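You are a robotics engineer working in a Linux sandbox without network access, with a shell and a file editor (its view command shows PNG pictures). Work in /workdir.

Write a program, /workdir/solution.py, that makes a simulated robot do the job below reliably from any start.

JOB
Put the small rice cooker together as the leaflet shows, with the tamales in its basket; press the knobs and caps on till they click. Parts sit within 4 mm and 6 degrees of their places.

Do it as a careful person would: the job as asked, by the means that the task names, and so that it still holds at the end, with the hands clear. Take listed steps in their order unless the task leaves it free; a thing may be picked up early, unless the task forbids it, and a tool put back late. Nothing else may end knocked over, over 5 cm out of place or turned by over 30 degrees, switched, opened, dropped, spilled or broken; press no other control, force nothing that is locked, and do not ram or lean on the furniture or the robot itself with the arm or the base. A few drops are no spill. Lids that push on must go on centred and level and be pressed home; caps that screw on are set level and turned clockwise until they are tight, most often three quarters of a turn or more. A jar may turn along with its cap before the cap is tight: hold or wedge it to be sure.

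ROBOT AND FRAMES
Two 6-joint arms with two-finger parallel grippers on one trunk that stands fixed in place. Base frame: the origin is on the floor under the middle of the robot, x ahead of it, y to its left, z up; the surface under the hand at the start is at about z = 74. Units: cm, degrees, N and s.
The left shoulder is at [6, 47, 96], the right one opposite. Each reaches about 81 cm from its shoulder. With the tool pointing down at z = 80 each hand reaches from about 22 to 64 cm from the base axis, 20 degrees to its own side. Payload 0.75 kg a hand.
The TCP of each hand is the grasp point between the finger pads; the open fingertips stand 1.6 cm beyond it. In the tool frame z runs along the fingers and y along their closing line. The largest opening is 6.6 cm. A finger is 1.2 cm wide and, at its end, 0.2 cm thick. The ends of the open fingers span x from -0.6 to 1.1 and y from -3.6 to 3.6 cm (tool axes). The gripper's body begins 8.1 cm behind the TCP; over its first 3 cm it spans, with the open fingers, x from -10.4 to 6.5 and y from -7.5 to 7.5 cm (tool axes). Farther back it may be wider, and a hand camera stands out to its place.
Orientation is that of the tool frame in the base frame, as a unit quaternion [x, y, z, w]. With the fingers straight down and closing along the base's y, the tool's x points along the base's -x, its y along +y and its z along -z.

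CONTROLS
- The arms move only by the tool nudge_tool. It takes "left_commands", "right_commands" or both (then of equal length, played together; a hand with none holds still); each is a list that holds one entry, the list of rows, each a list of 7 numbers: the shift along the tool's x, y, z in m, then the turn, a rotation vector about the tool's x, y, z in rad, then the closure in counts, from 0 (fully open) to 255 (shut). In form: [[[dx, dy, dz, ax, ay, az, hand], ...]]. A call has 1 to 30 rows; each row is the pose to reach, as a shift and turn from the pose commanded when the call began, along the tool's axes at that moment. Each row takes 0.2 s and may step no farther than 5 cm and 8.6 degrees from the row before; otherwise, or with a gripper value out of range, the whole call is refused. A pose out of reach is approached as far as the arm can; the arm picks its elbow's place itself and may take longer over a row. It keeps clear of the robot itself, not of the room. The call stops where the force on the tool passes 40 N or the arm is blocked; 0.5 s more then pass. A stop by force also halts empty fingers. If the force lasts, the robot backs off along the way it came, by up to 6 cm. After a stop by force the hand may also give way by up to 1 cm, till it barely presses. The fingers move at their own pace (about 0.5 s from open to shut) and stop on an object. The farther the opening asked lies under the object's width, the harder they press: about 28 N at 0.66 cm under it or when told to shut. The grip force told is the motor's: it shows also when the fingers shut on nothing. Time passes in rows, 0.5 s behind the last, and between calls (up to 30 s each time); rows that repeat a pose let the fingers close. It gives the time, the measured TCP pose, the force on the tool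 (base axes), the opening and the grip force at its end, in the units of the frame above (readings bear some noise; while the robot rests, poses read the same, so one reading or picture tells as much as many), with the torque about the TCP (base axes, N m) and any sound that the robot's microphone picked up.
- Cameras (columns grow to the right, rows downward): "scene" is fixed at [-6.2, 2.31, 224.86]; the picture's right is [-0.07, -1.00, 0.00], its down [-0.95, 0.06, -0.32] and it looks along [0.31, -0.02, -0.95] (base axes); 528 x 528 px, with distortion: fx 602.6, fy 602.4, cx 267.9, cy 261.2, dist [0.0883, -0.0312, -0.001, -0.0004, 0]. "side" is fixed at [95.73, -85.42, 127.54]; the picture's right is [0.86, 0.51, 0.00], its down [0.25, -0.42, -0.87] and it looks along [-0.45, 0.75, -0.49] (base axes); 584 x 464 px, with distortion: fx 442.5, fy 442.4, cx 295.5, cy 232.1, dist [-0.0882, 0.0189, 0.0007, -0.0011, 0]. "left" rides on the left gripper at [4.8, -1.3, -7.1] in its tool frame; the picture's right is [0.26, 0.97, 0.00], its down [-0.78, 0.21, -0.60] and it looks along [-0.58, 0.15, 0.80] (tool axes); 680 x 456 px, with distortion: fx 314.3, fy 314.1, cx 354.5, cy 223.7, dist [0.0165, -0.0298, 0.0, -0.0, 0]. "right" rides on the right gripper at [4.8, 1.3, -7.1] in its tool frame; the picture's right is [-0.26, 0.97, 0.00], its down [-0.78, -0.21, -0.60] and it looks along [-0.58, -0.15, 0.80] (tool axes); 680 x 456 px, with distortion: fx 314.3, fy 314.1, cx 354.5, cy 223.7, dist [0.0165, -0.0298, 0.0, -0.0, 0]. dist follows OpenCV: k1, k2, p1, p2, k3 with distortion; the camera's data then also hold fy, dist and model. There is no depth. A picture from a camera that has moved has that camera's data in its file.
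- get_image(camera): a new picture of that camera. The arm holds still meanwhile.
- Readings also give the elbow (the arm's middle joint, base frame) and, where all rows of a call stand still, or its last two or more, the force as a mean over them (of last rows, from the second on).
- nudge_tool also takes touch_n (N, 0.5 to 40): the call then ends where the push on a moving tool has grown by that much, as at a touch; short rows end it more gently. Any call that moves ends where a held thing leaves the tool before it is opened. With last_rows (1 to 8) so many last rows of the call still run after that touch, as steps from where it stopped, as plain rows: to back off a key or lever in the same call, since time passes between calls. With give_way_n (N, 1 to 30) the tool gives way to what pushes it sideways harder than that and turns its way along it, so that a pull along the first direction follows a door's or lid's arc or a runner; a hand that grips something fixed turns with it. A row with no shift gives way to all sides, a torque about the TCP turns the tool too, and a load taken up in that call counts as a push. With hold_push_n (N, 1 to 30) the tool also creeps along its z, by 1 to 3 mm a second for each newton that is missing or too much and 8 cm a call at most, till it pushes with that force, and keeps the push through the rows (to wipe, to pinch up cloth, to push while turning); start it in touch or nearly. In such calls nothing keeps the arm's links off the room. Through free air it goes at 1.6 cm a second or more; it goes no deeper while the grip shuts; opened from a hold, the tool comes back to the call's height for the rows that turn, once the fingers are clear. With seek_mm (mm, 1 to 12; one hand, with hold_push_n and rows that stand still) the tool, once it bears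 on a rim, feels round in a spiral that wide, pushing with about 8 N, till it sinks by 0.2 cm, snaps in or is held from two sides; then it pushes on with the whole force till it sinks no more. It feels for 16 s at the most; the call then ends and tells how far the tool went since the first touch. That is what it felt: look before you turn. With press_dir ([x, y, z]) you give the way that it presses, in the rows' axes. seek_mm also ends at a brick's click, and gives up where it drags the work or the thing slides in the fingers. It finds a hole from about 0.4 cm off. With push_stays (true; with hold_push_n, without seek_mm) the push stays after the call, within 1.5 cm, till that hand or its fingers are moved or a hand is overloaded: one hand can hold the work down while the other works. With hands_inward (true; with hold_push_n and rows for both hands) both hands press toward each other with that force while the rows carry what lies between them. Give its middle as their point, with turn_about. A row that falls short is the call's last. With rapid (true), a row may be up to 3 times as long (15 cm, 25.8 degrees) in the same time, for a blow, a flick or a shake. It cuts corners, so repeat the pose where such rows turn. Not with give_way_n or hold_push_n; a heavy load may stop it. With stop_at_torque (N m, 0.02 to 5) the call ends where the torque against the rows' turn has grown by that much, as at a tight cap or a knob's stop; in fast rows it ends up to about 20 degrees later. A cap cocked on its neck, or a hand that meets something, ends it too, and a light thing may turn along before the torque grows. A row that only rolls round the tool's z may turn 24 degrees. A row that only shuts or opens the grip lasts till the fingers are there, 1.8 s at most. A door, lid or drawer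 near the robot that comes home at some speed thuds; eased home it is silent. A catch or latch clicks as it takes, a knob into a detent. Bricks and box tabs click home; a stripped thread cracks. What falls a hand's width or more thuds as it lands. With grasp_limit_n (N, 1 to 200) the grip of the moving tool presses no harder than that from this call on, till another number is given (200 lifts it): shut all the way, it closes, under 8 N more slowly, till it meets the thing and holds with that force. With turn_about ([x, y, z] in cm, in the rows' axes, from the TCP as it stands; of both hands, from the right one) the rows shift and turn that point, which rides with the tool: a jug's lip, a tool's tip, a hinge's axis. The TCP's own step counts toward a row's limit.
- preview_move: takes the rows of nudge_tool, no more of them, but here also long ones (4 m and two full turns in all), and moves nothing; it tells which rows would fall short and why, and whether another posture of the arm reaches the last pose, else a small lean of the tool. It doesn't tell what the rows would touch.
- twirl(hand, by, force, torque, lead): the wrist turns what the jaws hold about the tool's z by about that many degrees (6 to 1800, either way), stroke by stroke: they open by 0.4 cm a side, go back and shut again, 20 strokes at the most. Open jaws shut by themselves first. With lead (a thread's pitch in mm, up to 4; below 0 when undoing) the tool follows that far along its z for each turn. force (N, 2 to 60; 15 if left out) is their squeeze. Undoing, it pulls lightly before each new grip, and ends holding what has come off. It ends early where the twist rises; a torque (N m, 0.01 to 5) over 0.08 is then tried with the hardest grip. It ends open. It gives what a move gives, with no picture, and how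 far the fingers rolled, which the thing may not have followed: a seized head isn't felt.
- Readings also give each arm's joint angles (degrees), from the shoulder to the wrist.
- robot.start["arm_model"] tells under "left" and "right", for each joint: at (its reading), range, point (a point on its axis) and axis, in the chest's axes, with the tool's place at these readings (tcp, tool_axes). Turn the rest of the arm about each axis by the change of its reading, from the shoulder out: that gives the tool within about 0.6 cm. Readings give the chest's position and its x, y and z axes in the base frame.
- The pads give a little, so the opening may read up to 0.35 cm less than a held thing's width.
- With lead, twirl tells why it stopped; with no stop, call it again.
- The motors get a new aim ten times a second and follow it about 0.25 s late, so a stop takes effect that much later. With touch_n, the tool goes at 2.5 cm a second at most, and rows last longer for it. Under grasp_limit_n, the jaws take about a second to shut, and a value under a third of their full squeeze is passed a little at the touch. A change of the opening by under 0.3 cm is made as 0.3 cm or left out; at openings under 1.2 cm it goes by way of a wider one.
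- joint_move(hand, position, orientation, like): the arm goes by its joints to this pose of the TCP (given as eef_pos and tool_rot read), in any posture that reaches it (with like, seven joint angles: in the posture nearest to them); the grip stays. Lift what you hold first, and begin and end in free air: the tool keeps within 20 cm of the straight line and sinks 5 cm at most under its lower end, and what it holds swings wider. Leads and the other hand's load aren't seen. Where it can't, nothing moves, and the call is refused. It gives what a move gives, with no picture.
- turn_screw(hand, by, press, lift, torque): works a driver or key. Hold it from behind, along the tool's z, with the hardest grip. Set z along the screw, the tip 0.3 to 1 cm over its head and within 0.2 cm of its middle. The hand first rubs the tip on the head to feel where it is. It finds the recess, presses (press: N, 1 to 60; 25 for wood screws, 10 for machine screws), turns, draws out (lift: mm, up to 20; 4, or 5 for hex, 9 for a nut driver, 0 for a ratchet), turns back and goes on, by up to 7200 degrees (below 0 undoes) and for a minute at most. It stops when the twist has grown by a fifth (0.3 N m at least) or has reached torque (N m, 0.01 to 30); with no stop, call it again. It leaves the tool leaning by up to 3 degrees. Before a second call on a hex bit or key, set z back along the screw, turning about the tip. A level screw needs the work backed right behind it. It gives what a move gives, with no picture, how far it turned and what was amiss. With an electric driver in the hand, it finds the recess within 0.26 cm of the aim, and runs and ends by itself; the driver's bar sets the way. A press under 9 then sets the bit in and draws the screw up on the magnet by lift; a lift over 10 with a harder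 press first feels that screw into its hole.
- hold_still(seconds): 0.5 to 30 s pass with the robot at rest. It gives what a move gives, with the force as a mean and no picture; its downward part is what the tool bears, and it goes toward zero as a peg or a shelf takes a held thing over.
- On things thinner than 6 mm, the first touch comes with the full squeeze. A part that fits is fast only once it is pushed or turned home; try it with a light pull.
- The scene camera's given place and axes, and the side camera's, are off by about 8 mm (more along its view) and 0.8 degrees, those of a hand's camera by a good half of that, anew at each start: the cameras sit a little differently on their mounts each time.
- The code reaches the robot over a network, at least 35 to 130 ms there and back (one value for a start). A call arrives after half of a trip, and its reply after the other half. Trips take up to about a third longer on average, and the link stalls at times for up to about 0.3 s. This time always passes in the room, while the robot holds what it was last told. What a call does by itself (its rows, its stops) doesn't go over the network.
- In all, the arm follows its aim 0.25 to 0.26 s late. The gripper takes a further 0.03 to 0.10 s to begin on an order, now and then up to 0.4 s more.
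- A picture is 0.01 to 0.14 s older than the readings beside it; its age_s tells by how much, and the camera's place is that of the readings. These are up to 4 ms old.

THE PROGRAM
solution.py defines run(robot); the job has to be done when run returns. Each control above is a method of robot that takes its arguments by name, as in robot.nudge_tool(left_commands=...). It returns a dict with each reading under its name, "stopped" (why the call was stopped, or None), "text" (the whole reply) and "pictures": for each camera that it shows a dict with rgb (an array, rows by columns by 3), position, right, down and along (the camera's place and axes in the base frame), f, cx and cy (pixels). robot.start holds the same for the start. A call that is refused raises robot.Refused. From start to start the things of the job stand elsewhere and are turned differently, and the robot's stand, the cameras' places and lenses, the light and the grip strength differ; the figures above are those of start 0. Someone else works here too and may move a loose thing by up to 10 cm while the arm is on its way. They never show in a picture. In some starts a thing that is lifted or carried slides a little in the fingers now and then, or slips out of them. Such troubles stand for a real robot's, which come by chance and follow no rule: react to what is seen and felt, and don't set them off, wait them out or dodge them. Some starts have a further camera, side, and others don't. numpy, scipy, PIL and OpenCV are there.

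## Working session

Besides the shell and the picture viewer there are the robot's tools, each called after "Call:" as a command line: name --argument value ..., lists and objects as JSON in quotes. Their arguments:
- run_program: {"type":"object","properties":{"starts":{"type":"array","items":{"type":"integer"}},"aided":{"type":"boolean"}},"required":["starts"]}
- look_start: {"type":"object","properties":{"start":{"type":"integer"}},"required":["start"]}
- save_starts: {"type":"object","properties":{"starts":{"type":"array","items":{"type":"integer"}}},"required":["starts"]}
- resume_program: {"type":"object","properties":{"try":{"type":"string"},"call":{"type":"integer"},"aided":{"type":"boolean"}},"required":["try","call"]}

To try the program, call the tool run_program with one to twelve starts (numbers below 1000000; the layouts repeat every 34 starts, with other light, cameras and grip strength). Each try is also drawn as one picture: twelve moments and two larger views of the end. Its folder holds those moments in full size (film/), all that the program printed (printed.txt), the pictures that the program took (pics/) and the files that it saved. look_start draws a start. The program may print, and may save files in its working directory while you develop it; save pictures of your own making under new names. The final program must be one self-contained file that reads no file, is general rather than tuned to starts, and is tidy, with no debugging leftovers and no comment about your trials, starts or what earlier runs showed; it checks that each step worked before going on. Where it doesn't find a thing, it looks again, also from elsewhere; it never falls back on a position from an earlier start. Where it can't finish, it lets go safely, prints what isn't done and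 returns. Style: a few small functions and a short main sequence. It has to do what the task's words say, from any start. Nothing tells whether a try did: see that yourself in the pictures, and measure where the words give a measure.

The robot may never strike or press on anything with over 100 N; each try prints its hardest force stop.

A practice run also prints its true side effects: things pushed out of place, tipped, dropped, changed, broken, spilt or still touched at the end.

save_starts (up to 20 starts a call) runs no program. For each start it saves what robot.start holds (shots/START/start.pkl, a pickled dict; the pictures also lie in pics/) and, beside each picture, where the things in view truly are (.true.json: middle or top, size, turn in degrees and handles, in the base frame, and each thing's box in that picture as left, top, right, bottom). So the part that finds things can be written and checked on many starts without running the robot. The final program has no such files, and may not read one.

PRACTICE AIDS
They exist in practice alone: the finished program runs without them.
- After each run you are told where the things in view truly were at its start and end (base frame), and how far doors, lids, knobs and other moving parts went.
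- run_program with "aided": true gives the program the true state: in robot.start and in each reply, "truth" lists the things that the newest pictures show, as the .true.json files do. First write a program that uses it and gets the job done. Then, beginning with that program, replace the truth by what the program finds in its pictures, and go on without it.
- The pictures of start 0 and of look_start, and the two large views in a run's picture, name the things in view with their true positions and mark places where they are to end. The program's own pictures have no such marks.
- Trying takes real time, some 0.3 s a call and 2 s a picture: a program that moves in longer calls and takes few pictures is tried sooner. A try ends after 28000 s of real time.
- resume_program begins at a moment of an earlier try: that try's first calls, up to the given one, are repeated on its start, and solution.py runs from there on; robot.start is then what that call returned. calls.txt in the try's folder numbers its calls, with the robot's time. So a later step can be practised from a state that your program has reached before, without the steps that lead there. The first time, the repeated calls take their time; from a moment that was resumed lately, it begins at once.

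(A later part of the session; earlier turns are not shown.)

```bash
cd /workdir; sed -n 1,330p src/i_job.py
```

```text
# ---------------------------------------------------------------- handling

# A part, the one that bears it, its place on that and its turn against the body; the height over that place
# where it has to find its way in, the height where it is clear of everything, and whether it clicks.
Step = namedtuple("Step", "name base offset yaw entry clear click")
STEPS = (
    Step("timer knob", "body", (-2.6, -12.9, 4.04), 0, 0.78, 0.9, True),
    Step("button cap", "body", (2.6, -12.9, 4.04), 0, 0.78, 0.9, True),
    Step("pot", "body", (0, 0, 3.98), 0, 7.45, 7.6, False),
    Step("basket", "pot", (0, 0, 8.63), 0, 0.6, 0.8, False),
    Step("tamale", "basket", (0, 4.24, 1.2), 0, 0.0, 0.5, False),
    Step("tamale", "basket", (0, -4.24, 1.2), 0, 0.0, 0.5, False),
    Step("tamale", "basket", (0, 0, 1.2), 0, 0.0, 0.5, False),
    Step("inner lid", "basket", (0, 0, 4.28), 0, 0.7, 0.8, False),
    Step("outer lid", "inner lid", (0, 0, 0.2), 0, 2.0, 4.2, False),
    Step("float valve", "outer lid", (-5.5, 0, 1.15), 0, 1.22, 1.3, False),
    Step("vent cap", "outer lid", (5.5, 0, 2.4), 0, 0.9, 1.2, True),
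    Step("lid knob", "inner lid", (0, 0, 4.2), 0, 0.9, 1.0, True),
    Step("paddle holder", "body", (9.3, -8.4, 3.95), 0, 4.45, 4.5, False),
    Step("drip cup", "body", (-9.3, -8.4, 5.22), 0, 3.18, 3.2, False),
    Step("paddle", "paddle holder", (0, 0, 0.45), 47.9, 5.65, 5.8, False),
)
HOVER = 2.4
TURNABLE = ("basket", "outer lid")
WATCHED = (*BIG, "tamale", "paddle")

# Where a part is tried, three times a look, relative to where it is believed to go in.
PECKS = np.vstack([np.zeros((2, 3)), turn(EZ, 137.5 * np.arange(16)) @ EX * np.linspace(0.08, 0.25, 16)[:, None]])


def ideal(step):
    """The part's place in the body's frame."""
    below = next((ideal(other) for other in STEPS if other.name == step.base), np.eye(4))
    return below @ upright(step.offset, step.yaw)


def seat(things, step, trueness=0.0):
    """Where the part belongs: on its base as that now sits or, with more trueness, as that ought to sit."""
    base, body = (next(thing for thing in things if thing.name == name) for name in (step.base, "body"))
    axes = body.pose[:3, :3]
    if step.base in TURNABLE:
        axes = axes @ turn(EZ, wrap(heading((inv(body.pose) @ base.pose)[:3, 0]), KINDS[step.base].period))
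    pose = frame(base.pose[:3, 3], axes) @ upright(step.offset, step.yaw)
    return twisted(pose, twist_between(pose, body.pose @ ideal(step)) * trueness * [1, 1, 0, 0, 0, 1])


def variants(step):
    """The poses, relative to the seat, in which the part may be let go, and how little each is liked."""
    turns = [upright((0, 0, 0), yaw) for yaw in range(0, 360, KINDS[step.name].period or 10)]
    if step.name == "tamale":
        return [(frame((0, 0, drop + 0.011 * abs(lean)), turn(EX, lean)) @ pose, abs(lean) / 12 + 2 * drop)
                for pose in turns for lean in range(-21, 22, 7) for drop in (0.05, 0.45)]
    if step.name == "paddle":
        return [(pose @ upright((0, 0, 0), skew), abs(skew) / 4) for pose in turns for skew in (0, 12, -12)]
    return [(shifted(pose, 0.4 * EZ * (step.name == "pot")), 0.0) for pose in turns]


def misfit(part, goal):
    """How far the part's middle is aside from and above the goal, how far it tilts and how far it is turned."""
    local, kind = inv(goal) @ part.pose, KINDS[part.name]
    x, y, z = apply(local, kind.height / 2 * EZ)
    yaw = abs(wrap(heading(local[:3, 0]), kind.period)) if kind.period else 0.0
    return np.array([np.hypot(x, y), abs(z - kind.height / 2), angle(local[:3, 2], EZ), yaw])


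def fault(things, part, turn_allowed=6.0):
    """How far the part is off its seat; 1 is as far as is allowed."""
    if part.step.click or part.parent is None:
        return 0.0 if part.clicked else np.inf
    allowed = np.array([0.4, 0.45, 2.6 if part.name in BIG else 6, turn_allowed])
    truenesses = (0, 0.85) if part.name in WATCHED and part.name != "paddle" else (0,)
    return max((misfit(part, seat(things, part.step, trueness)) / allowed).max() for trueness in truenesses)


def tool_goal(arm, target, rise=0.0):
    """The tool pose that brings the held part, as it now sits in the fingers, over the target."""
    part, target = arm.held, shifted(target, rise * EZ)
    held = inv(arm.tool.pose) @ part.pose
    if not KINDS[part.name].period:
        target = target @ upright((0, 0, 0), heading((arm.grasp @ held)[:3, 0]))
    return target @ inv(held)


def loose_parts(cell):
    return [thing for thing in cell.things if thing.parent is None and thing.name not in ("body", *FIXTURES)]


def holding(arm):
    return arm.held is not None and arm.opening > HOLDS[arm.held.name].width / 2


def opening_for(cell, part, move):
    """As wide an opening as there is room for round the part."""
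    hold, q = HOLDS[part.name], move.arm.solve(part.pose @ move.grasp)
    openings = np.minimum(hold.width + np.maximum([3.0, 2.0, 1.4, 0], hold.room), WIDEST)
    rooms = np.array([gaps(*move.arm.balls(q, opening), cell.things, min(lowest(part.name, part.pose), TABLE + 0.4))
                      for opening in openings])
    return openings[np.argmax(rooms > min(0.3, rooms[-1] - 0.05))]


def see_table(cell):
    """Sees from overhead that the loose things are still where they were."""
    view = cell.view()
    for thing in cell.named("body") + loose_parts(cell):
        share, amount = view.support(thing, cell.things, 2.5)
        note("overhead", thing.name, round(share, 2), round(amount)) if amount > 40 and share < 0.35 else 0  # DBG
        if amount > 40 and share < 0.2:
            cell.lost.add(thing)
    if cell.lost:
        raise Trouble("something has been moved")


def reach_for(cell, part, move):
    """Brings the open fingers round the part, seeing on the way that it and its neighbours are still where they were."""
    arm, planned = move.arm, part.pose
    cell.withdraw(arm.partner)
    arm.set_fingers(opening_for(cell, part, move))
    cell.travel(arm, arm.solve(part.pose @ move.grasp @ frame(-BACK_OFF * EZ)))
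    if len(part.failures) < 4:
        see_table(cell)
    for _ in range(2):
        view = cell.view(arm)
        share = cell.track([view], part)
        check("pick", cell, part, share, [view])  # DBG
        if share < (FAINT if part.name == "tamale" else FAIR):
            cell.lost.add(part)
            raise Trouble(f"the {part.name} is not where it was")
        cell.refresh([view])
        if np.linalg.norm(twist_between(planned, part.pose) / spread(1.5, 12)) > 1:
            raise Trouble(f"the {part.name} stands otherwise than was thought")
        for _ in range(3):
            lag, force = arm.lag(part.pose @ move.grasp), arm.reading("contact_force")[2]
            if 0.6 < lag[2] < 3 and force > 15:
                raise Trouble(f"something keeps the hand from the {part.name}")
            if np.linalg.norm(lag) > 0.22 and not (0 < lag[2] < 0.6 and force > 9):
                arm.move(part.pose @ move.grasp)


def grip(cell, part, move):
    """Shuts the fingers on the part, which from then on rides with them."""
    arm, width, opening = move.arm, HOLDS[part.name].width, move.arm.opening
    cell.lost.add(part)
    arm.set_fingers(0, grasp_limit_n=5 if part.name == "tamale" else 200)
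    note("grip", arm.opening, arm.reading("finger_force"), arm.lag(part.pose @ move.grasp), arm.reading("contact_force"))  # DBG
    if not -0.55 < arm.opening - width < 0.3 or arm.opening < width / 2:
        arm.set_fingers(opening)
        raise Trouble(f"the fingers missed the {part.name}")
    aside = apply(inv(arm.tool.pose) @ part.pose @ move.grasp, PAD)[1]
    arm.pinch.local, arm.held, arm.grasp, arm.clicked, arm.snags = frame(PAD), part, move.grasp, False, 0
    cell.attach(part, arm.pinch, spread(0.02, 0.1))
    part.local = shifted(part.local, -aside * EY)
    cell.belief.doubt(arm.pinch, spread(0.1, 1.5 if part.name in WATCHED else 0.7))


def lift_up(cell, arm, height):
    lifted = shifted(arm.tool.pose, height * EZ)
    for _ in range(3):
        arm.move(lifted)
        if arm.lag(lifted)[2] > -0.8:
            break
    examine(cell, arm, [cell.view(arm)])


def examine(cell, arm, views):
    """Sees how the part sits in the fingers, allowing for more and more of a slide."""
    part, best = arm.held, (-1, None)
    before = cell.belief.save()
    for scale in (1, 4):
        cell.belief.doubt(arm.pinch, scale * spread((0.1, 0.03, 0.1), 1.2 if part.name in BIG else (0.4, 1, 0.4)), 1)
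        share = cell.track(views, part) - 0.015 * scale
        best = max(best, (share, cell.belief.save()), key=lambda option: option[0])
        cell.belief.restore(before)
        if share > SURE:
            break
    cell.belief.restore(best[1])
    cell.refresh(views)
    check("held", cell, part, best[0], views)  # DBG
    if best[0] < 0.2 or not holding(arm):
        raise Trouble(f"the {part.name} has slipped")


def watch(cell, arm):
    """Takes a hand to where its camera sees the whole cooker."""
    x, y, _ = cell.named("body")[0].pose[:3, 3]
    cell.travel(arm, spot(arm, x - 13, y * arm.side + 22, 105, -62, 30))
    if arm.opening < WIDEST - 0.3:
        arm.set_fingers(WIDEST)


def see_cooker(cell, step, views):
    """Sees anew where the body, the step's base and the lid are, as far as they show; they may have been pushed a little."""
    for thing in cell.things:
        if thing.name == "body" or thing.parent and thing.name in (step.base, "outer lid") and thing.step is not step:
            amount = max(view.support(thing, cell.things)[1] for view in views)
            if amount > (40 if step.name in BIG else 6):
                yaw = 0.15 if thing.name == "body" else 1.5 * (thing.name in TURNABLE)
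                cell.belief.doubt(thing, spread((0.055, 0.055, 0.007), (0.02, 0.02, yaw)), 1)
                share = cell.track(views, thing)
                note("cooker", thing.name, round(share, 2), round(amount))  # DBG
                if share < FAIR and amount > 60:
                    cell.lost |= {thing, *cell.named("body")}
                    raise Trouble(f"the {thing.name} is not where it was")


def look_over(cell, step, eyes):
    """Sees how the first of the hands holds its part over the cooker."""
    views = [cell.view(eye) for eye in eyes]
    see_cooker(cell, step, views)
    examine(cell, eyes[0], views)
    check("over", cell, eyes[0].held, 0, views, step)  # DBG


def peck(cell, arm, goal, entry):
    """Comes down lightly on the entry, from just above. Tells whether the part has gone in."""
    def height():
        return arm.lag(goal)[2]

    arm.move(shifted(goal, (entry + 0.3) * EZ), 0.3)
    free = arm.reading("contact_force")[2]
    if free > 16:
        cell.lost.add(cell.named("body")[0])
        raise Trouble(f"something is in the way of the {arm.held.name}")
    for _ in range(3):
        arm.move(shifted(goal, (entry - 0.6) * EZ), 0.2)
        note("peck", arm.lag(goal), "of", entry, "F", free, arm.reading("contact_force"))  # DBG
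        if height() < entry - 0.3 or arm.reading("contact_force")[2] > free + 3:
            break
    return height() < entry - 0.3


def press_home(arm, goal):
    """Pushes harder and harder, as long as the part is well in, till it clicks."""
    for force in (8, 15, 21, 27):
        if not arm.clicked and arm.lag(goal)[2] < (0.6 if force == 8 else 0.4):
            arm.push(force)
            note("push", force, arm.lag(goal), arm.reading("contact_force"))  # DBG
    arm.push(0)
    return arm.clicked


def insert(cell, step, arm, variant, eyes):
    """Lines the held part up from above, always ending on the way down, and tries round till it goes in."""
    def goal(rise=0.0):
        return tool_goal(arm, seat(cell.things, step, 0.5 * (step.name == "tamale")) @ variant, rise)

    entry, refusals = step.entry - variant[2, 3], 0
    for offsets in PECKS.reshape(-1, 3, 3):
        for rise in (step.clear + 1.2, max(entry, 0) + 0.9):
            look_over(cell, step, eyes)
            arm.move(goal(rise), 0.3)
        for offset in offsets:
            if entry <= 0 or peck(cell, arm, shifted(goal(), offset), entry):
                for _ in range(3):
                    if arm.lag(goal())[2] > 0.2 and not arm.clicked:
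                        arm.move(goal(), 0.3)
                check("down", cell, arm.held, 0, [], step)  # DBG
                if press_home(arm, goal()) if step.click else arm.lag(goal())[2] < 0.45:
                    return
                refusals += 1
                break
            arm.move(goal(entry + 1.0), 0.3)
        arm.move(goal(step.clear + HOVER))
        cell.belief.doubt(arm.pinch, spread(0.03, (0.3, 3, 0.3)), 1)
        if refusals > 1:
            break
    cell.lost.add(cell.named("body")[0])
    raise Trouble(f"the {step.name} does not go in")


def settle(cell, step, arm, variant, eyes):
    """Shifts the held part within the play of its seat till it is seen to sit well."""
    for allowed in (0.13, 0.16, 0.2, 0.25, np.inf):
        look_over(cell, step, eyes)
        target = seat(cell.things, step, 0.6 * (step.name != "paddle")) @ variant
        if np.all(misfit(arm.held, target) < allowed * np.array([1, 2.2, 15, 11])):
            break
        for rise in (0.4, 0.0):
            arm.move(tool_goal(arm, target, rise), 0.2)


def inspect(cell, part, eyes):
    """Sees how a part that was let go has come to sit, and how its loose neighbours do."""
    views = [cell.view(eye) for eye in eyes]
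    see_cooker(cell, part.step, views)
    for thing in [part] + [other for other in cell.named(part.name) if other is not part and other.parent]:
        cell.belief.doubt(thing, spread((0.1, 0.1, 0.01), (0.1, 0.1, 1.5 * (KINDS[part.name].period > 0))), 1)
        share = cell.track(views, thing)
        _, above, tilt, _ = misfit(thing, seat(cell.things, thing.step))
        check("placed", cell, thing, share, views, thing.step)  # DBG
        if share < FAIR and thing is part and not part.clicked:
            raise Trouble(f"the {part.name} is not to be seen in its place")
        if above < 0.25 and tilt < (1.6 if part.name in BIG else 3) and part.name != "paddle":
            cell.belief.level(thing, part.step.offset[2])
    cell.refresh(views)
    cell.lost.discard(part)
    check("final", cell, part, fault(cell.things, part), [], part.step)  # DBG


def place(cell, step, arm, variant, engaged):
    """Puts the held part in its seat unless it is engaged there, lets go of it and looks how it has come to sit."""
    part, eyes = arm.held, [arm, arm.partner] if step.name in WATCHED else [arm]
    if not engaged:
        cell.travel(arm, arm.solve(tool_goal(arm, seat(cell.things, step) @ variant, step.clear + HOVER)))
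    for eye in eyes[1:]:
        watch(cell, eye)
    if not engaged:
        insert(cell, step, arm, variant, eyes)
    if step.name in WATCHED:
        settle(cell, step, arm, variant, eyes)
    goal = seat(cell.things, step)
    x, y, _ = (inv(goal) @ part.pose)[:3, 3] * (step.name in WATCHED)
    part.parent, part.local = None, goal @ upright((x, y, 0), heading((inv(goal) @ part.pose)[:3, 0]))
    cell.attach(part, cell.named(step.base)[0], spread((0.15, 0.15, 0.2), 2) if not step.click else spread(0.05, 0.5))
    part.clicked, part.placings = step.click, part.placings + 1
    let_go(arm)
    if step.name in BIG:
        watch(cell, arm)
    inspect(cell, part, eyes)


def let_go(arm):
    hold, arm.held = HOLDS[arm.held.name], None
    arm.set_fingers(hold.width + hold.room)
    arm.move(arm.tool.pose @ frame(-BACK_OFF * EZ))


def put_down(cell, arm, target):
    """Lowers the held part to the target on the table, and lets go of it."""
    part = arm.held
    with contextlib.suppress(Trouble):
```

```bash
cd /workdir; sed -n 331,670p src/i_job.py
```

```text
        arm.move(tool_goal(arm, target, 0.8))
        for _ in range(3):
            if arm.lag(tool_goal(arm, target))[2] > 0.15 and arm.reading("contact_force")[2] < 9:
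                arm.move(tool_goal(arm, target, -0.1), 0.2)
    cell.put(part, twisted(target, twist_between(target, part.pose) * [1, 1, 0, 0, 0, 1]))
    let_go(arm)


def carry(cell, arm, target):
    """Takes the held part to a place on the table."""
    cell.travel(arm, arm.solve(tool_goal(arm, target, HOVER)))
    with contextlib.suppress(Trouble):
        examine(cell, arm, [cell.view(arm)])
    put_down(cell, arm, target)


def drag(cell, arm, target):
    """Slides the body, which is too heavy to be carried, toward the target as far as it follows."""
    body, start, opening = arm.held, arm.held.pose, arm.opening
    way = twist_between(start, target) * [1, 1, 0, 0, 0, 1]
    with contextlib.suppress(Trouble):
        for share in np.linspace(0, 1, int(np.linalg.norm(way * [1, 1, 0, 0, 0, 9]) / 2.5) + 2)[1:]:
            goal = tool_goal(arm, twisted(start, share * way), 0.2)
            arm.move(goal, 0.25)
            note("drag", round(share, 2), arm.lag(goal), arm.reading("contact_force"), arm.opening)  # DBG
            if np.linalg.norm(arm.lag(goal)) > 2.5 or abs(arm.opening - opening) > 0.35:
                break
    cell.put(body, twisted(start, twist_between(start, body.pose) * [1, 1, 0, 0, 0, 1]))
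    cell.lost.add(body)
    let_go(arm)


def free_hand(cell, arm):
    """Puts down what the hand holds, as a last resort right below it, and backs out from among the things."""
    part, arm.snags = arm.held, arm.snags + 1
    arm.set_fingers(0 if part else max(arm.opening, 1))
    if holding(arm) and arm.snags < 4:
        grasp = np.array([arm.grasp, inv(part.pose) @ arm.tool.pose])
        rest = min(cell.rests(part), default=part.pose, key=lambda rest: grasp_costs(
            arm, part.name, rest, grasp, HOVER, cell.others(part)).clip(0, 50).sum())
        if cell.clearance(arm, arm.q[None])[0] < 0.5:
            arm.move(shifted(arm.tool.pose, 3 * EZ))
        carry(cell, arm, rest)
    elif holding(arm):
        with contextlib.suppress(Trouble):
            while lowest(part.name, part.pose) > TABLE + 0.2 and arm.reading("contact_force")[2] < 9:
                arm.move(shifted(arm.tool.pose, -0.7 * EZ))
    elif not part and cell.clearance(arm, arm.q[None])[0] < 1:
        with contextlib.suppress(Trouble):
            arm.move(arm.tool.pose @ frame(-BACK_OFF * EZ))
    if arm.held:
        below = part.step and misfit(part, seat(cell.things, part.step))[0] < 2
        part.parent, part.local = None, seat(cell.things, part.step) if below else upright((*part.pose[:2, 3], TABLE))
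        cell.attach(part, cell.named(part.step.base)[0] if below else None, spread(0.3, 3))
        cell.lost.add(part)
        let_go(arm)


def recover(cell):
    """After trouble: frees the hands and finds what was lost sight of, on the cooker or on the table."""
    for arm in cell.arms:
        free_hand(cell, arm)
    for thing in sorted(cell.lost, key=lambda thing: (thing.name != "body", thing.name)):
        if not ((thing.parent or thing.name == "body") and thing in cell.things and see_again(cell, thing)):
            cell.search(thing)


def views_of_cooker(cell):
    for arm in cell.arms:
        watch(cell, arm)
    views = [cell.view(arm) for arm in cell.arms]
    cell.refresh(views)
    return views


def see_again(cell, thing):
    """Looks from both sides for the body, or a part on it, near where it is believed to be."""
    views = views_of_cooker(cell)
    cell.belief.doubt(thing, spread(0.7, 4), 1)
    share = cell.track(views, thing, np.outer(range(8, 49, 8), (1, -1)).ravel().tolist() if KINDS[thing.name].period else ())
    check("inspect", cell, thing, share, views)  # DBG
    if share > (FAIR if thing.parent else SURE):
        cell.lost.discard(thing)
    return thing not in cell.lost


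# ---------------------------------------------------------------- what to do next

# A part and its move, how far to lift it first, and whether it is engaged in its seat already.
Errand = namedtuple("Errand", "part move lift engaged")
AWKWARD = 9.0


def lift_of(part):
    return part.step.clear + 1 if part.parent else 4.5 if part.name == "paddle" else 2.0


def awkwardness(pose):
    """How badly the body stands for the arms; up to 1 will do."""
    x, y = pose[..., 0, 3], pose[..., 1, 3]
    askew = wrap(heading(pose[..., :3, 0]) + 90 - 2 * y - 8 * np.sign(y))
    return np.max([(np.hypot(x - 6, 47 - np.abs(y)) - 57) / 9.5, (48 - x) / 12, np.abs(y) / 14, np.abs(askew) / 60], 0)


def finished(pose):
    """The big pieces of the finished cooker in this pose."""
    return [Thing("body", pose)] + [Thing(step.name, pose @ ideal(step)) for step in STEPS if step.name in BIG]


def strands(cell, pose, crowded=False):
    """Whether the finished cooker, in this pose, would keep the arms from a part that they could take up else."""
    def cost(part, things):
        gone = ["body", *itertools.takewhile(part.name.__ne__, (step.name for step in STEPS))]
        crowd = [thing for thing in cell.others(part) if crowded and thing.name not in gone]
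        return np.min(first_costs(cell.arms, part, lift_of(part), things + crowd))

    return any(cost(part, finished(pose)) > 4 > cost(part, []) for part in loose_parts(cell)
               if np.linalg.norm(part.pose[:3, 3] - pose[:3, 3]) < 24)


def clear_away(cell, part, rests, ghosts=()):
    """An errand that takes the part to one of the rests, an early one rather, or None."""
    others, targets = cell.others(part), [(rest, 0.003 * i) for i, rest in enumerate(rests)]
    first = first_costs(cell.arms, part, lift_of(part), others)
    move = best_move(cell.arms, part.name, grasps(part.name)[0], first, targets, HOVER, [*others, *ghosts])
    return Errand(part, move._replace(final=False), lift_of(part), False) if move.cost < AWKWARD else None


def stroke(cell, body, way, others):
    """An errand that drags the body as far through these poses as one grasp allows, or None."""
    (holds, dislike), errand = grasps("body"), None
    worst = np.array(first_costs(cell.arms, body, 1, others))
    for pose in way[1:]:
        for arm, costs in zip(cell.arms, worst):
            ok = costs < 3
            costs[ok] = np.maximum(costs[ok], dislike[ok] + grasp_costs(arm, "body", pose, holds[ok], 1, others))
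        if worst.min() < 3:
            side, i = np.unravel_index(worst.argmin(), worst.shape)
            errand = Errand(body, Move(worst.min(), cell.arms[side], holds[i], pose, False), 0, False)
    return errand


def stands(cell, body, others):
    """Better poses for the body, best first, each with the things that are in the way of sliding it there."""
    steps = np.mgrid[-7:8, -7:8, -11:12].reshape(3, -1).T
    poses = upright(body.pose[:3, 3] + steps * [1.5, 1.5, 0], heading(body.pose[:3, 0]) + 15 * steps[:, 2])
    ways = (np.rint(np.linspace(0, steps, 12)).astype(int) - steps[0]) @ [15 * 23, 23, 1]
    (points, radii), foot = body.shape.skin, body.shape.corners[body.shape.corners[:, 2] < 1]
    rooms = np.array([np.concatenate([gaps(apply(batch, points), radii, [thing], 0) for batch in np.split(poses, 15)])
                      for thing in others])
    blocks = rooms[:, ways].min(1) < np.minimum(rooms[:, ways[0]] - 0.1, 1.2)
    troubles = [9 if thing.name in FIXTURES or np.min(first_costs(cell.arms, thing, lift_of(thing), cell.others(thing))) > 6
                else 0.3 + 0.3 * (thing.name in (*BIG, *TOP_HEAVY)) for thing in others]
    mats = cell.on_mat(apply(poses, foot)).sum(1)
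    costs = (awkwardness(poses) + troubles @ blocks + 0.15 * (mats[ways].max(0) - mats[ways[0]]) - 0.1 * rooms.min(0).clip(1.2)
             + np.linalg.norm(steps * [0.03, 0.03, 0.02], axis=1))
    good = (awkwardness(poses) < max(awkwardness(body.pose) - 0.2, 0.88)) & steps.any(1)
    costs = np.where(good & (apply(poses, foot)[..., 0].min(1) > cell.bounds[0, 0] - 3), costs, 9).reshape(-1, 23)
    good = (costs < 5) & (costs <= np.sort(costs)[:, 2:3])
    return [(poses[i], list(itertools.compress(others, blocks[:, i]))) for i in sorted(np.flatnonzero(good), key=costs.item)]


def bring_round(cell):
    """An errand toward standing the empty body better, if it is too far, faces away or shuts a part off; else None."""
    body = cell.named("body")[0]
    if body.placings > 11 or any(thing.parent for thing in cell.things if thing.name in BIG):
        return None
    if awkwardness(body.pose) < 1 and not strands(cell, body.pose):
        return None
    others, body.placings = [thing for thing in cell.things if not thing.rides_on(body)], body.placings + 1
    for pose, blockers in stands(cell, body, others):
        if awkwardness(pose) > 1 or not (strands(cell, pose) or strands(cell, pose, True)):
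            way = [twisted(body.pose, share * twist_between(body.pose, pose)) for share in np.linspace(0, 1, 9)]
            ghosts = [Thing("body", stop) for stop in way[1:-1]] + finished(pose)
            errand = stroke(cell, body, way, [thing for thing in others if thing not in blockers])
            if errand and blockers:
                errand = clear_away(cell, blockers[0], cell.rests(blockers[0], blockers[0].pose[:2, 3], ghosts), ghosts)
            if errand:
                note("stand", pose[:2, 3], heading(pose[:3, 0]).round(), [thing.name for thing in blockers])  # DBG
                return errand
    body.placings = np.inf


def onward(cell, step, part, things, rests):
    """The next errand for a part on its way to its seat."""
    goal = seat(cell.things, step)
    engaged = bool(part.parent) and part.name in WATCHED and np.all(misfit(part, goal) < (1, 0.3, 8, 20))
    lift = 0.2 if engaged else lift_of(part)
    targets = [(goal @ pose, cost) for pose, cost in variants(step)
               if not engaged or angle((goal @ pose)[:3, 0], part.pose[:3, 0]) < 25]
    move = plan(cell.arms, part, lift, targets, 0.5 if engaged else step.clear + HOVER, things, [] if engaged else rests)
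    return Errand(part, move, lift, engaged)


def make_room(cell, step, errand):
    """An errand that takes a loose thing out of the way of this one, if that helps; else this one."""
    part, places = errand.part, np.array([errand.part.pose[:3, 3], seat(cell.things, step)[:3, 3], (cell.bounds[0, 0] + 4, 0, TABLE)])
    near = sorted((thing.shape.distance(apply(inv(thing.pose), places)).min(), i, thing)
                  for i, thing in enumerate(loose_parts(cell)) if thing is not part)
    for *_, blocker in near[:6]:
        things = [thing for thing in cell.others(part) if thing is not blocker]
        freed = onward(cell, step, part, things, cell.rests(part)[:60])
        if freed.move.cost < min(AWKWARD, errand.move.cost - 2):
            arm, grasp = freed.move.arm, freed.move.grasp[None]
            rests = [rest for rest in cell.rests(blocker, blocker.pose[:2, 3]) if sum(
                grasp_costs(arm, part.name, pose, grasp, rise, [Thing(blocker.name, rest)])[0]
                for pose, rise in ((part.pose, freed.lift), (freed.move.target, HOVER))) < freed.move.cost + 0.2]
            if first := clear_away(cell, blocker, rests):
                return first
    return errand


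def next_errand(cell, step):
    """What to take up next, and where to put it, to get on with the step."""
    parts = [part for part in cell.things if part.step is step] or [part for part in cell.named(step.name) if not part.step]
    for name, found in (("body", cell.named("body")), (step.name, parts)):
        if not found:
            cell.lost = {Thing(name, upright((50, 0, TABLE)))}
            raise Trouble(f"the {name} has not been seen yet")
    if errand := bring_round(cell):
        return errand
    errands = [onward(cell, step, part, cell.others(part), []) for part in parts]
    errand = min(errands, key=lambda errand: errand.move.cost)
    if errand.move.cost > 5 - 2 * (step.name != "tamale") and not errand.engaged:
        errands = [onward(cell, step, part, cell.others(part), cell.rests(part)) for part in parts]
        errand = min(errands, key=lambda errand: errand.move.cost)
    errand = make_room(cell, step, errand) if errand.move.cost > AWKWARD and not errand.engaged else errand
    if errand.move.arm is None:
        cell.lost.add(errand.part)
        errand.part.placings += 2
        raise Trouble(f"no arm can take the {step.name} to its place")
    return errand


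def suited_target(cell, step, arm):
    """The pose in its seat that suits the way in which the held part has come to sit in the fingers."""
    part = arm.held
    targets = [(seat(cell.things, step) @ pose, cost) for pose, cost in variants(step)]
    move = best_move([arm], part.name, (inv(part.pose) @ arm.tool.pose)[None], [np.zeros(1)], targets,
                     step.clear + HOVER, cell.others(part))
    if move.arm is None:
        raise Trouble(f"the {part.name} is held the wrong way")
    return move.target


def advance(cell, step):
    """Runs one errand toward getting the step done."""
    part, move, lift, engaged = next_errand(cell, step)
    part.step, variant = step if move.final else part.step, inv(seat(cell.things, step)) @ move.target
    note("plan", part.name, move.arm.name, round(move.cost, 2), move.final or (move.target[:2, 3].round(), heading(move.target[:3, 0]).round()), "engaged" * int(engaged), "tilt", angle(move.grasp[:3, 2], -EZ).round(), "lean", angle(variant[:3, 2], EZ).round(), variant[2, 3].round(1), move.grasp[0, 3].round(1))  # DBG
    part.failures.append(move)
    reach_for(cell, part, move)
    grip(cell, part, move)
    if part.name == "body":
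        drag(cell, move.arm, move.target)
    else:
        lift_up(cell, move.arm, lift)
        if move.final and part.name == "paddle" and not engaged:
            variant = inv(seat(cell.things, step)) @ suited_target(cell, step, move.arm)
        place(cell, step, move.arm, variant, engaged) if move.final else carry(cell, move.arm, move.target)
    part.failures.pop()


def seated(cell):
    return {part.step: part for part in cell.things if part.step and part.parent and part not in cell.lost}


def pending(cell):
    """The steps that are still to do. A part that is nearly right is corrected a few times, unless it is covered."""
    done = seated(cell)
    top = max((i for i, step in enumerate(STEPS) if step in done and step.name in (*BIG, "lid knob")), default=0)

    def good(part):
        laden = any(other.parent is part for other in cell.things)
        allowed = 2.5 if part.placings > 4 else 1.3 if laden else 0.55 + 0.08 * part.placings
        return fault(cell.things, part, 2.8 if part.name in TURNABLE else 6) <= allowed

    return [step for i, step in enumerate(STEPS) if step not in done or i >= top and not good(done[step])]


def review(cell):
    """Looks the finished cooker over from both sides. Tells which steps have come undone."""
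    with contextlib.suppress(Trouble):
        views = views_of_cooker(cell)
        for part in seated(cell).values():
            shares = [share for share, amount in (view.support(part, cell.things, 2.5) for view in views) if amount > 25]
            if max(shares, default=1) < FAIR:
                cell.lost.add(part)
    return pending(cell)


def assemble(cell):
    """Works through the steps, with as many errands and fresh attempts as each takes."""
    attempts, troubled = Counter(), False
    while steps := pending(cell) or review(cell):
        attempts[steps[0]] += 1
        if attempts[steps[0]] > 24:
            raise Trouble(f"the {steps[0].name} could not be put in its place")
        try:
            recover(cell) if troubled or cell.lost else advance(cell, steps[0])
            troubled = False
            checkpoint(cell)  # DBG
        except Trouble as trouble:
            note("TROUBLE", trouble)  # DBG
            troubled = True


def stand_clear(cell, arm):
    """Leaves nothing in the hand, and takes it away from the things."""
    for _ in range(5):
        with contextlib.suppress(Trouble):
            free_hand(cell, arm)
            return cell.withdraw(arm)


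def report(cell):
    done = seated(cell)
    undone = [step.name for step in STEPS
              if step not in done or done[step].placings > 4 and fault(cell.things, done[step]) > 1]
    print(f"Not done, or not well in place: {', '.join(undone)}." if undone else "The rice cooker is put together.")


def run(robot):
    cell = Cell(robot)
    cell = resumed(cell)  # DBG
    try:
        cell.survey()
        checkpoint(cell)  # DBG
        assemble(cell)
    except Exception as error:
        print(f"Giving up: {error}")
        traceback.print_exc(file=__import__("sys").stdout)  # DBG
    for arm in cell.arms:
        stand_clear(cell, arm)
    report(cell)
```

```bash
cd /workdir; cat dev/dbg.py dev/m1.py dev/ed.py dev/lg.sh build.py; cat dev/p5.py dev/p3.py
```

```text
NAMES={'small cooker body':'body','small inner pot':'pot','steamer basket':'basket','rice paddle':'paddle'}
STATE={'robot':None,'n':0,'truth':[]}
def note(*a):
    r=STATE['robot']; print('[%d]'%(len(r.log)-1+STATE.get('base',0) if r else 0),*a)
def dbg_draw(view,things,focus):
    im=view.rgb[:,:,::-1].copy(); im[view.free==0]=im[view.free==0]//4*3+np.uint8([40,0,0])
    for t in things:
        _,px,n,w=view.outline(t,things)
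        for p,ww in zip(px,w): cv2.circle(im,tuple(np.int32(p*16)),12,(255,0,255) if t is focus else (0,255,255),-1,cv2.LINE_AA,4)
    return im[::-1,::-1]
def true_of(thing):
    L=STATE['robot'].log; c=apply(thing.pose,(0,0,KINDS[thing.name].height/2 if thing.name!='inner lid' else 2.6))
    for n,k,o,t in L[::-1]:
        m=[x for x in o.get('truth') or [] if NAMES.get(x['name'],x['name'])==thing.name]
        if m:
            x=min(m,key=lambda x:np.linalg.norm(c-x['centre'])); p=np.array(x['centre'])
            if thing.name=='body': p=p+turn(EZ,x['yaw'])@[.15,2.7,0]
            return p,c,x
    return None,c,None
def check(tag,cell,part,share,views,step=None):
    p,c,x=true_of(part); s=''
    if step:
        L=inv(seat(cell.things,step))@part.pose; _,_,t,y=misfit(part,seat(cell.things,step)); s+=' off %s t%.1f y%.1f'%(L[:3,3],t,y)
    if p is not None and (views or tag=='final'):
        ref=cell.named(step.base if step else 'body')[0]; pb,cb,xb=true_of(ref)
        if pb is not None: s+=' | err %s T%.0f'%(((c-cb)-(p-pb))@cell.named('body')[0].pose[:3,:3],x['tilt'])+(' dy%.0f'%wrap(heading(part.pose[:3,0])-x['yaw']-heading(cell.named('body')[0].pose[:3,0])+true_of(cell.named('body')[0])[2]['yaw'],180) if KINDS[part.name].period else '')+(' z%.1f'%(x['foot_top_z'][0]-xb['foot_top_z'][0]) if step else '')
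    if part.parent and not isinstance(part.parent,Thing):
        w=twist_between(frame(PAD),part.parent.local); s+=' hand %s %s'%(w[:3],np.degrees(w[3:]).round(1))
    note(tag,part.name,'%.2f'%share+('/%.2f'%tint(views,part,cell.things) if views else ''),s)
    if views:
        STATE['n']=len(STATE['robot'].log)-1+STATE.get('base',0)
        cv2.imwrite('d%03d_%s.jpg'%(STATE['n'],tag),np.hstack([dbg_draw(v,cell.things,part) for v in views if v.rgb.shape[0]==456]))
def checkpoint(cell,extra=None):
    name=str(len(cell.robot.log)-1+STATE.get('base',0)); r=cell.robot; cell.robot=None; keep=[a.reply for a in cell.arms]
    for a in cell.arms: a.robot=None; a.reply={k:v for k,v in a.reply.items() if k!='pictures'}
    import io
    class P(pickle.Pickler):
        def persistent_id(s,o):
            if isinstance(o,type) and o.__name__ in('Cell','Arm','Joints','Node','Thing','Belief'): return ('c',o.__name__)
            if isinstance(o,Step): return ('t',STEPS.index(o))
            if isinstance(o,type) and o.__name__=='Move': return ('c','Move')
            if isinstance(o,Shape): return ('s',[k for k,v in SHAPES.items() if v is o][0])
    with open('ck_%s.pkl'%name,'wb') as f: P(f).dump((cell,len(r.log)-1+STATE.get('base',0),extra))
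    cell.robot=r
    for a in cell.arms: a.robot=r
    note('checkpoint',name,'t=%.0f'%max(a.reply['t'] for a in cell.arms))
def restore(path,robot):
    class U(pickle.Unpickler):
        def persistent_load(s,i): return globals()[i[1]] if i[0]=='c' else STEPS[i[1]] if i[0]=='t' else SHAPES[i[1]]
    cell,STATE['base'],extra=U(open(path,'rb')).load(); cell.robot=robot
    for a in cell.arms: a.robot=robot
    return cell,extra
def resumed(cell):
    if RESUME: cell,_=restore(RESUME,cell.robot); Cell.survey=lambda s:None
    return cell
real_run=run
def run(robot):
    r=Rec(robot); STATE['robot']=r
    try: real_run(r); r.get_image(camera='scene')
    except Exception: traceback.print_exc(file=__import__('sys').stdout)
    r.save(); print('\n'*2500)
RESUME=None
def sub(p,*pairs):
    p='/workdir/src/'+p if '/' not in p else p; s=open(p).read()
    for a,b in zip(pairs[::2],pairs[1::2]):
        assert s.count(a)==1,(p,a,s.count(a)); s=s.replace(a,b)
    open(p,'w').write(s)
def between(p,a,b,new):
    """replaces from the start of a up to the start of b"""
    p='/workdir/src/'+p if '/' not in p else p; s=open(p).read(); i=s.index(a); j=s.index(b,i) if b else len(s)
    open(p,'w').write(s[:i]+new+s[j:])
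#!/bin/bash
# lg.sh run from to
grep -v '^$' runs/$1/printed.txt | awk -v a=$2 -v b=$3 '{n=substr($1,2,length($1)-2)+0; if(n>=a&&n<=b)print}' | sed -E 's/ +/ /g; s/\[ /[/g; s/ \]/]/g' | cut -c1-${4:-170}
"""build.py [extra dev files...] -> solution.py ; -m writes dev/sol.py (module for offline use) ; no dev files = final (DBG lines stripped)"""
import sys,glob
args=sys.argv[1:]; out='/workdir/solution.py'
if args and args[0]=='-m': out='/workdir/dev/sol.py'; args=args[1:]
files=sorted(glob.glob('/workdir/src/*.py'))+['/workdir/dev/'+a for a in args]
text='\n\n'.join(open(f).read().rstrip('\n')+'\n' for f in files)
if not args:
    lines=text.split('\n'); text='\n'.join(l for l in lines if not l.endswith('# DBG'))
compile(text,out,'exec'); open(out,'w').write(text)
"""why a plan fails, from a checkpoint: p5.py run ck name"""
from off import *
import sol
def load_ck(run,ck):
    log=load_log('/workdir/runs/%s/log.pkl'%run); r=Stub(log); r.log=[0]; sol.STATE['robot']=r
    return restore('/workdir/runs/%s/ck_%s.pkl'%(run,ck),r)[0],log
def why(c,part):
    name=part.name; G,_=grasps(name); print(name,part.pose[:3,3])
    for a in c.arms:
        T=part.pose@G; ok=np.isfinite(strain(a.solve(T))+strain(a.solve(shifted(T,2*EZ))))&(T[:,2,2]<-.2)
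        if not ok.any(): print('  ',a.name,'no IK'); continue
        cen,r=a.balls(a.solve(T[ok]),HOLDS[name].width+HOLDS[name].room); r-=.2*(r<.3); fl=min(lowest(name,part.pose),74.4)
        g=np.array([gaps(cen,r,[],fl)]+[gaps(cen,r,[t],0) for t in c.things]); b=g.min(0).argmax()
        print('  ',a.name,ok.sum(),'best',g[:,b].min().round(2),(['room']+[t.name for t in c.things])[g[:,b].argmin()],'az',heading(T[ok][b,:3,2]).round(),'tilt',angle(T[ok][b,:3,2],-EZ).round(),'direct',np.isfinite(grasp_costs(a,name,part.pose,G,2,c.others(part))).sum())
if __name__=='__main__':
    c,log=load_ck(sys.argv[1],sys.argv[2]); step=STEPS[int(sys.argv[2])]
    for t in c.things: print(t.name,t.pose[:3,3].round(1),angle(t.pose[:3,2],EZ).round(),end='; ')
    print()
    for p in c.named(step.name):
        if p.parent is None: why(c,p)
    G,_=grasps(step.name)
    for a in c.arms: print('place',a.name,min((x+grasp_costs(a,step.name,seat(c.things,step)@v,G,step.clear+HOVER,c.things)).min() for v,x in variants(step)))
"""offline: plans and routes on the true layouts, with an ideal arm"""
from p1 import *
import sol
sol.note=lambda *a:None
sol.check=sol.checkpoint=lambda *a:None
def mats_of(i):
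    import glob,os
    for f in sorted(glob.glob('runs/01[56]*/ck_37.pkl')):
        if int(f.split('start')[1].split('/')[0])%34==i:
            import sol
            return restore(f,None)[0].mats
    return np.zeros(table_grid(1).shape[:2],bool)
def ideal_cell(i):
    c=Cell(R); c.things=things_of(i)
    for t in c.things:
        if t.tilt>45:
            st=stances(t.name)[1]; t.local=upright((*t.raw['centre'][:2],t.raw['foot_top_z'][0]),LIE.get((i,t.name),0))@st.pose
    c.things.append(Thing('leaflet',frame((max(67,c.named('body')[0].pose[0,3]+18),22,74),turn(EY,28.6))))
    for n in KINDS:
        while n not in FIXTURES and len(c.named(n))<1+2*(n=='tamale'): print(i,'missing',n); c.things.append(Thing(n,upright((30,-50+5*len(c.things)%100,74))))
    taken=np.vstack([apply(t.pose,t.shape.corners)[:,:2] for t in c.things]); c.bounds=np.array([taken.min(0),taken.max(0)]).clip((24,-58),(72,58))
    c.mats=mats_of(i)
    for a in c.arms:
        a.joints.read=spot(a,*REST); a.reply=dict(a.reply)
        def go(path,pace=1,a=a): a.joints.read=path[-1]; a.n=getattr(a,'n',0)+1
        def fingers(o,a=a,**k): a.reply[a.name+'_opening']=o if o>0 else HOLDS[c.want].width
        a.go=go; a.set_fingers=fingers; a.push=lambda f,a=a:setattr(a,'clicked',True)
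    c.view=lambda *a:None; c.track=lambda *a:.7; c.refresh=lambda *a:None; c.search=lambda t:c.lost.discard(t)
    return c
LIE={(14,'paddle'):-105,(27,'paddle'):-109,(26,'paddle'):-116,(15,'paddle'):-52,(32,'paddle'):8,(25,'float valve'):-21}
sol.see_cooker=lambda *a:None
def sim(i):
    c=ideal_cell(i); out=[]; t0=time.time()
    def pk(cell,part,m):
        c.want=part.name; out.append('%s:%s%.1f%s'%(part.name[:2]+part.name[-1],m.arm.name[0].upper(),m.cost,'' if m.final else '>(%d,%d,%d)'%(*m.target[:2,3],heading(m.target[:3,0])))); PICK(cell,part,m)
    sol.reach_for=pk; sol.note=lambda *a:out.append('(%s)'%a[1]) if a[0]=='TROUBLE' else out.append('[%s]'%str(a[1:])) if a[0]=='stand' else None
    try: assemble(c)
    except Trouble as e: out.append('FAIL')
    out=[o for k,o in enumerate(out) if o not in out[:k]]
    print(i,c.named('body')[0].pose[:2,3].round(),' '.join(o for o in out if not(o[-1].isdigit() and ':' in o and float(o.split(':')[1][1:])<2.5+2.5*(o[:2]=='ta'))),'%.0fs'%(time.time()-t0),flush=True)
PICK=sol.reach_for
if __name__=='__main__':
    for i in sys.argv[1:]: sim(int(i))
```

```bash
cd /workdir; cat dev/score.py dev/ta.py; ls runs | tail -30; ls runs/019_start27 | grep ck_ | tr '\n' ' '
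```

```text
"""true errors of the parts against their bases, from an aided log: score.py RUN [trace start name]"""
import sys,glob,pickle,numpy as np
N={'small cooker body':'body','small inner pot':'pot','steamer basket':'basket','rice paddle':'paddle'}
def rot(a): a=np.radians(a); return np.array([[np.cos(a),-np.sin(a),0],[np.sin(a),np.cos(a),0],[0,0,1]])
def wrap(a,p): return (a+p/2)%p-p/2
# centre offsets in the base's frame
P={'timer knob':('body',(-2.6,-12.9,-.8),0),'button cap':('body',(2.6,-12.9,-.9),0),'pot':('body',(0,0,3.0),0),'basket':('pot',(0,0,6.4),180),'tamale':('basket',(0,4.24,-.1),180),
'inner lid':('basket',(0,0,4.4),0),'outer lid':('inner lid',(0,0,-.4),360),'float valve':('outer lid',(-5.5,0,.5),0),'vent cap':('outer lid',(5.5,0,1.3),0),'lid knob':('inner lid',(0,0,2.7),0),
'paddle holder':('body',(9.3,-8.4,1.2),0),'drip cup':('body',(-9.3,-8.4,1.9),0),'paddle':('paddle holder',(0,0,6.0),180)}
def errors(T):
    """T: name -> list of truth"""
    out={}; b=T['body'][0]
    for n,(base,off,per) in P.items():
        if n not in T or base not in T: continue
        B=T[base][0]; c=np.array(B['centre'])+(rot(b['yaw'])@[.15,2.7,0] if base=='body' else 0); yaw=B['yaw'] if base in('basket','outer lid') else b['yaw']
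        for x in T[n]:
            d=rot(yaw).T@(x['centre']-c); k=n
            if n=='tamale': l=int(np.clip(round(d[1]/4.24),-1,1)); d=d-np.array(off)*[1,l,1]; k='tamale%d'%l
            else: d=d-off
            if np.linalg.norm(d)<2.5: out[k]=(d,wrap(x['yaw']-yaw-47.9*(n=='paddle'),per) if per else 0,x['tilt'])
    return out
def states(log):
    T={}
    for i,(n,k,o,t) in enumerate(log):
        now={}
        for x in o.get('truth') or []: now.setdefault(N.get(x['name'],x['name']),[]).append(x)
        T.update(now); yield i,T,now
if __name__=='__main__':
  for run in sorted(glob.glob('/workdir/runs/%s_start%s'%(sys.argv[1],sys.argv[2] if len(sys.argv)>2 else '*'))):
    log=pickle.load(open(run+'/log.pkl','rb')); E={}; last=None
    for i,T,now in states(log):
        if 'body' not in T: continue
        e={k:v for k,v in errors(T).items() if k.rstrip('-01') in now and P[k.rstrip('-01')][0] in now}; E.update(e)
        if len(sys.argv)>3:
            s=' '.join('%s(%.1f %.1f %.1f|%d T%d)'%(k[:2]+k[-2:],*v[0],v[1],v[2]) for k,v in e.items() if k.rstrip('-01') in sys.argv[3].split(','))
            if s and s!=last: print(i,s); last=s
    print(run.split('start')[1].ljust(4),len(E),' '.join('%s %.1f%s%s'%(k[:2]+k[-1],10*np.linalg.norm(v[0]),'/%d'%v[1] if abs(v[1])>2.5 else '','/T%d'%v[2] if v[2]>1 else '') for k,v in E.items() if np.linalg.norm(v[0])>.25 or abs(v[1])>2.5 or v[2]>1))
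"""tamale errors, averaged over all readings after the last tamale was let go: ta.py RUN..."""
from score import *
np.set_printoptions(precision=2,suppress=True,linewidth=200)
A=[]
for R in sys.argv[1:]:
  for run in sorted(glob.glob('/workdir/runs/%s_start*'%R)):
    log=pickle.load(open(run+'/log.pkl','rb')); H={}
    for i,T,now in states(log):
        if 'body' not in T or 'tamale' not in now or 'basket' not in now: continue
        for k,v in errors(T).items():
            if k.startswith('tamale'): H.setdefault(k,[]).append(np.r_[v[0],v[1]])
    E=[np.mean(H[k][-8:],0) for k in sorted(H)]; A.append(E)
    print(run.split('/')[-1].ljust(12),*E)
A=np.array([a for a in A if len(a)==3]); print('mean',*A.mean(0)); print('sd',*A.std(0))
016_start2
016_start27
016_start28
016_start32
016_start38
016_start7
017_start10
017_start15
017_start17
017_start2
017_start32
017_start38
017_start40
017_start7
018_start13
018_start16
018_start22
018_start24
018_start3
018_start31
018_start51
018_start70
019_start14
019_start16
019_start18
019_start25
019_start26
019_start27
019_start28
019_start6
ck_124.pkl ck_137.pkl ck_170.pkl ck_205.pkl ck_211.pkl ck_215.pkl ck_247.pkl ck_256.pkl ck_262.pkl ck_268.pkl ck_274.pkl ck_280.pkl ck_286.pkl ck_292.pkl ck_298.pkl ck_304.pkl ck_310.pkl ck_316.pkl ck_322.pkl ck_37.pkl ck_62.pkl ck_88.pkl 
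```

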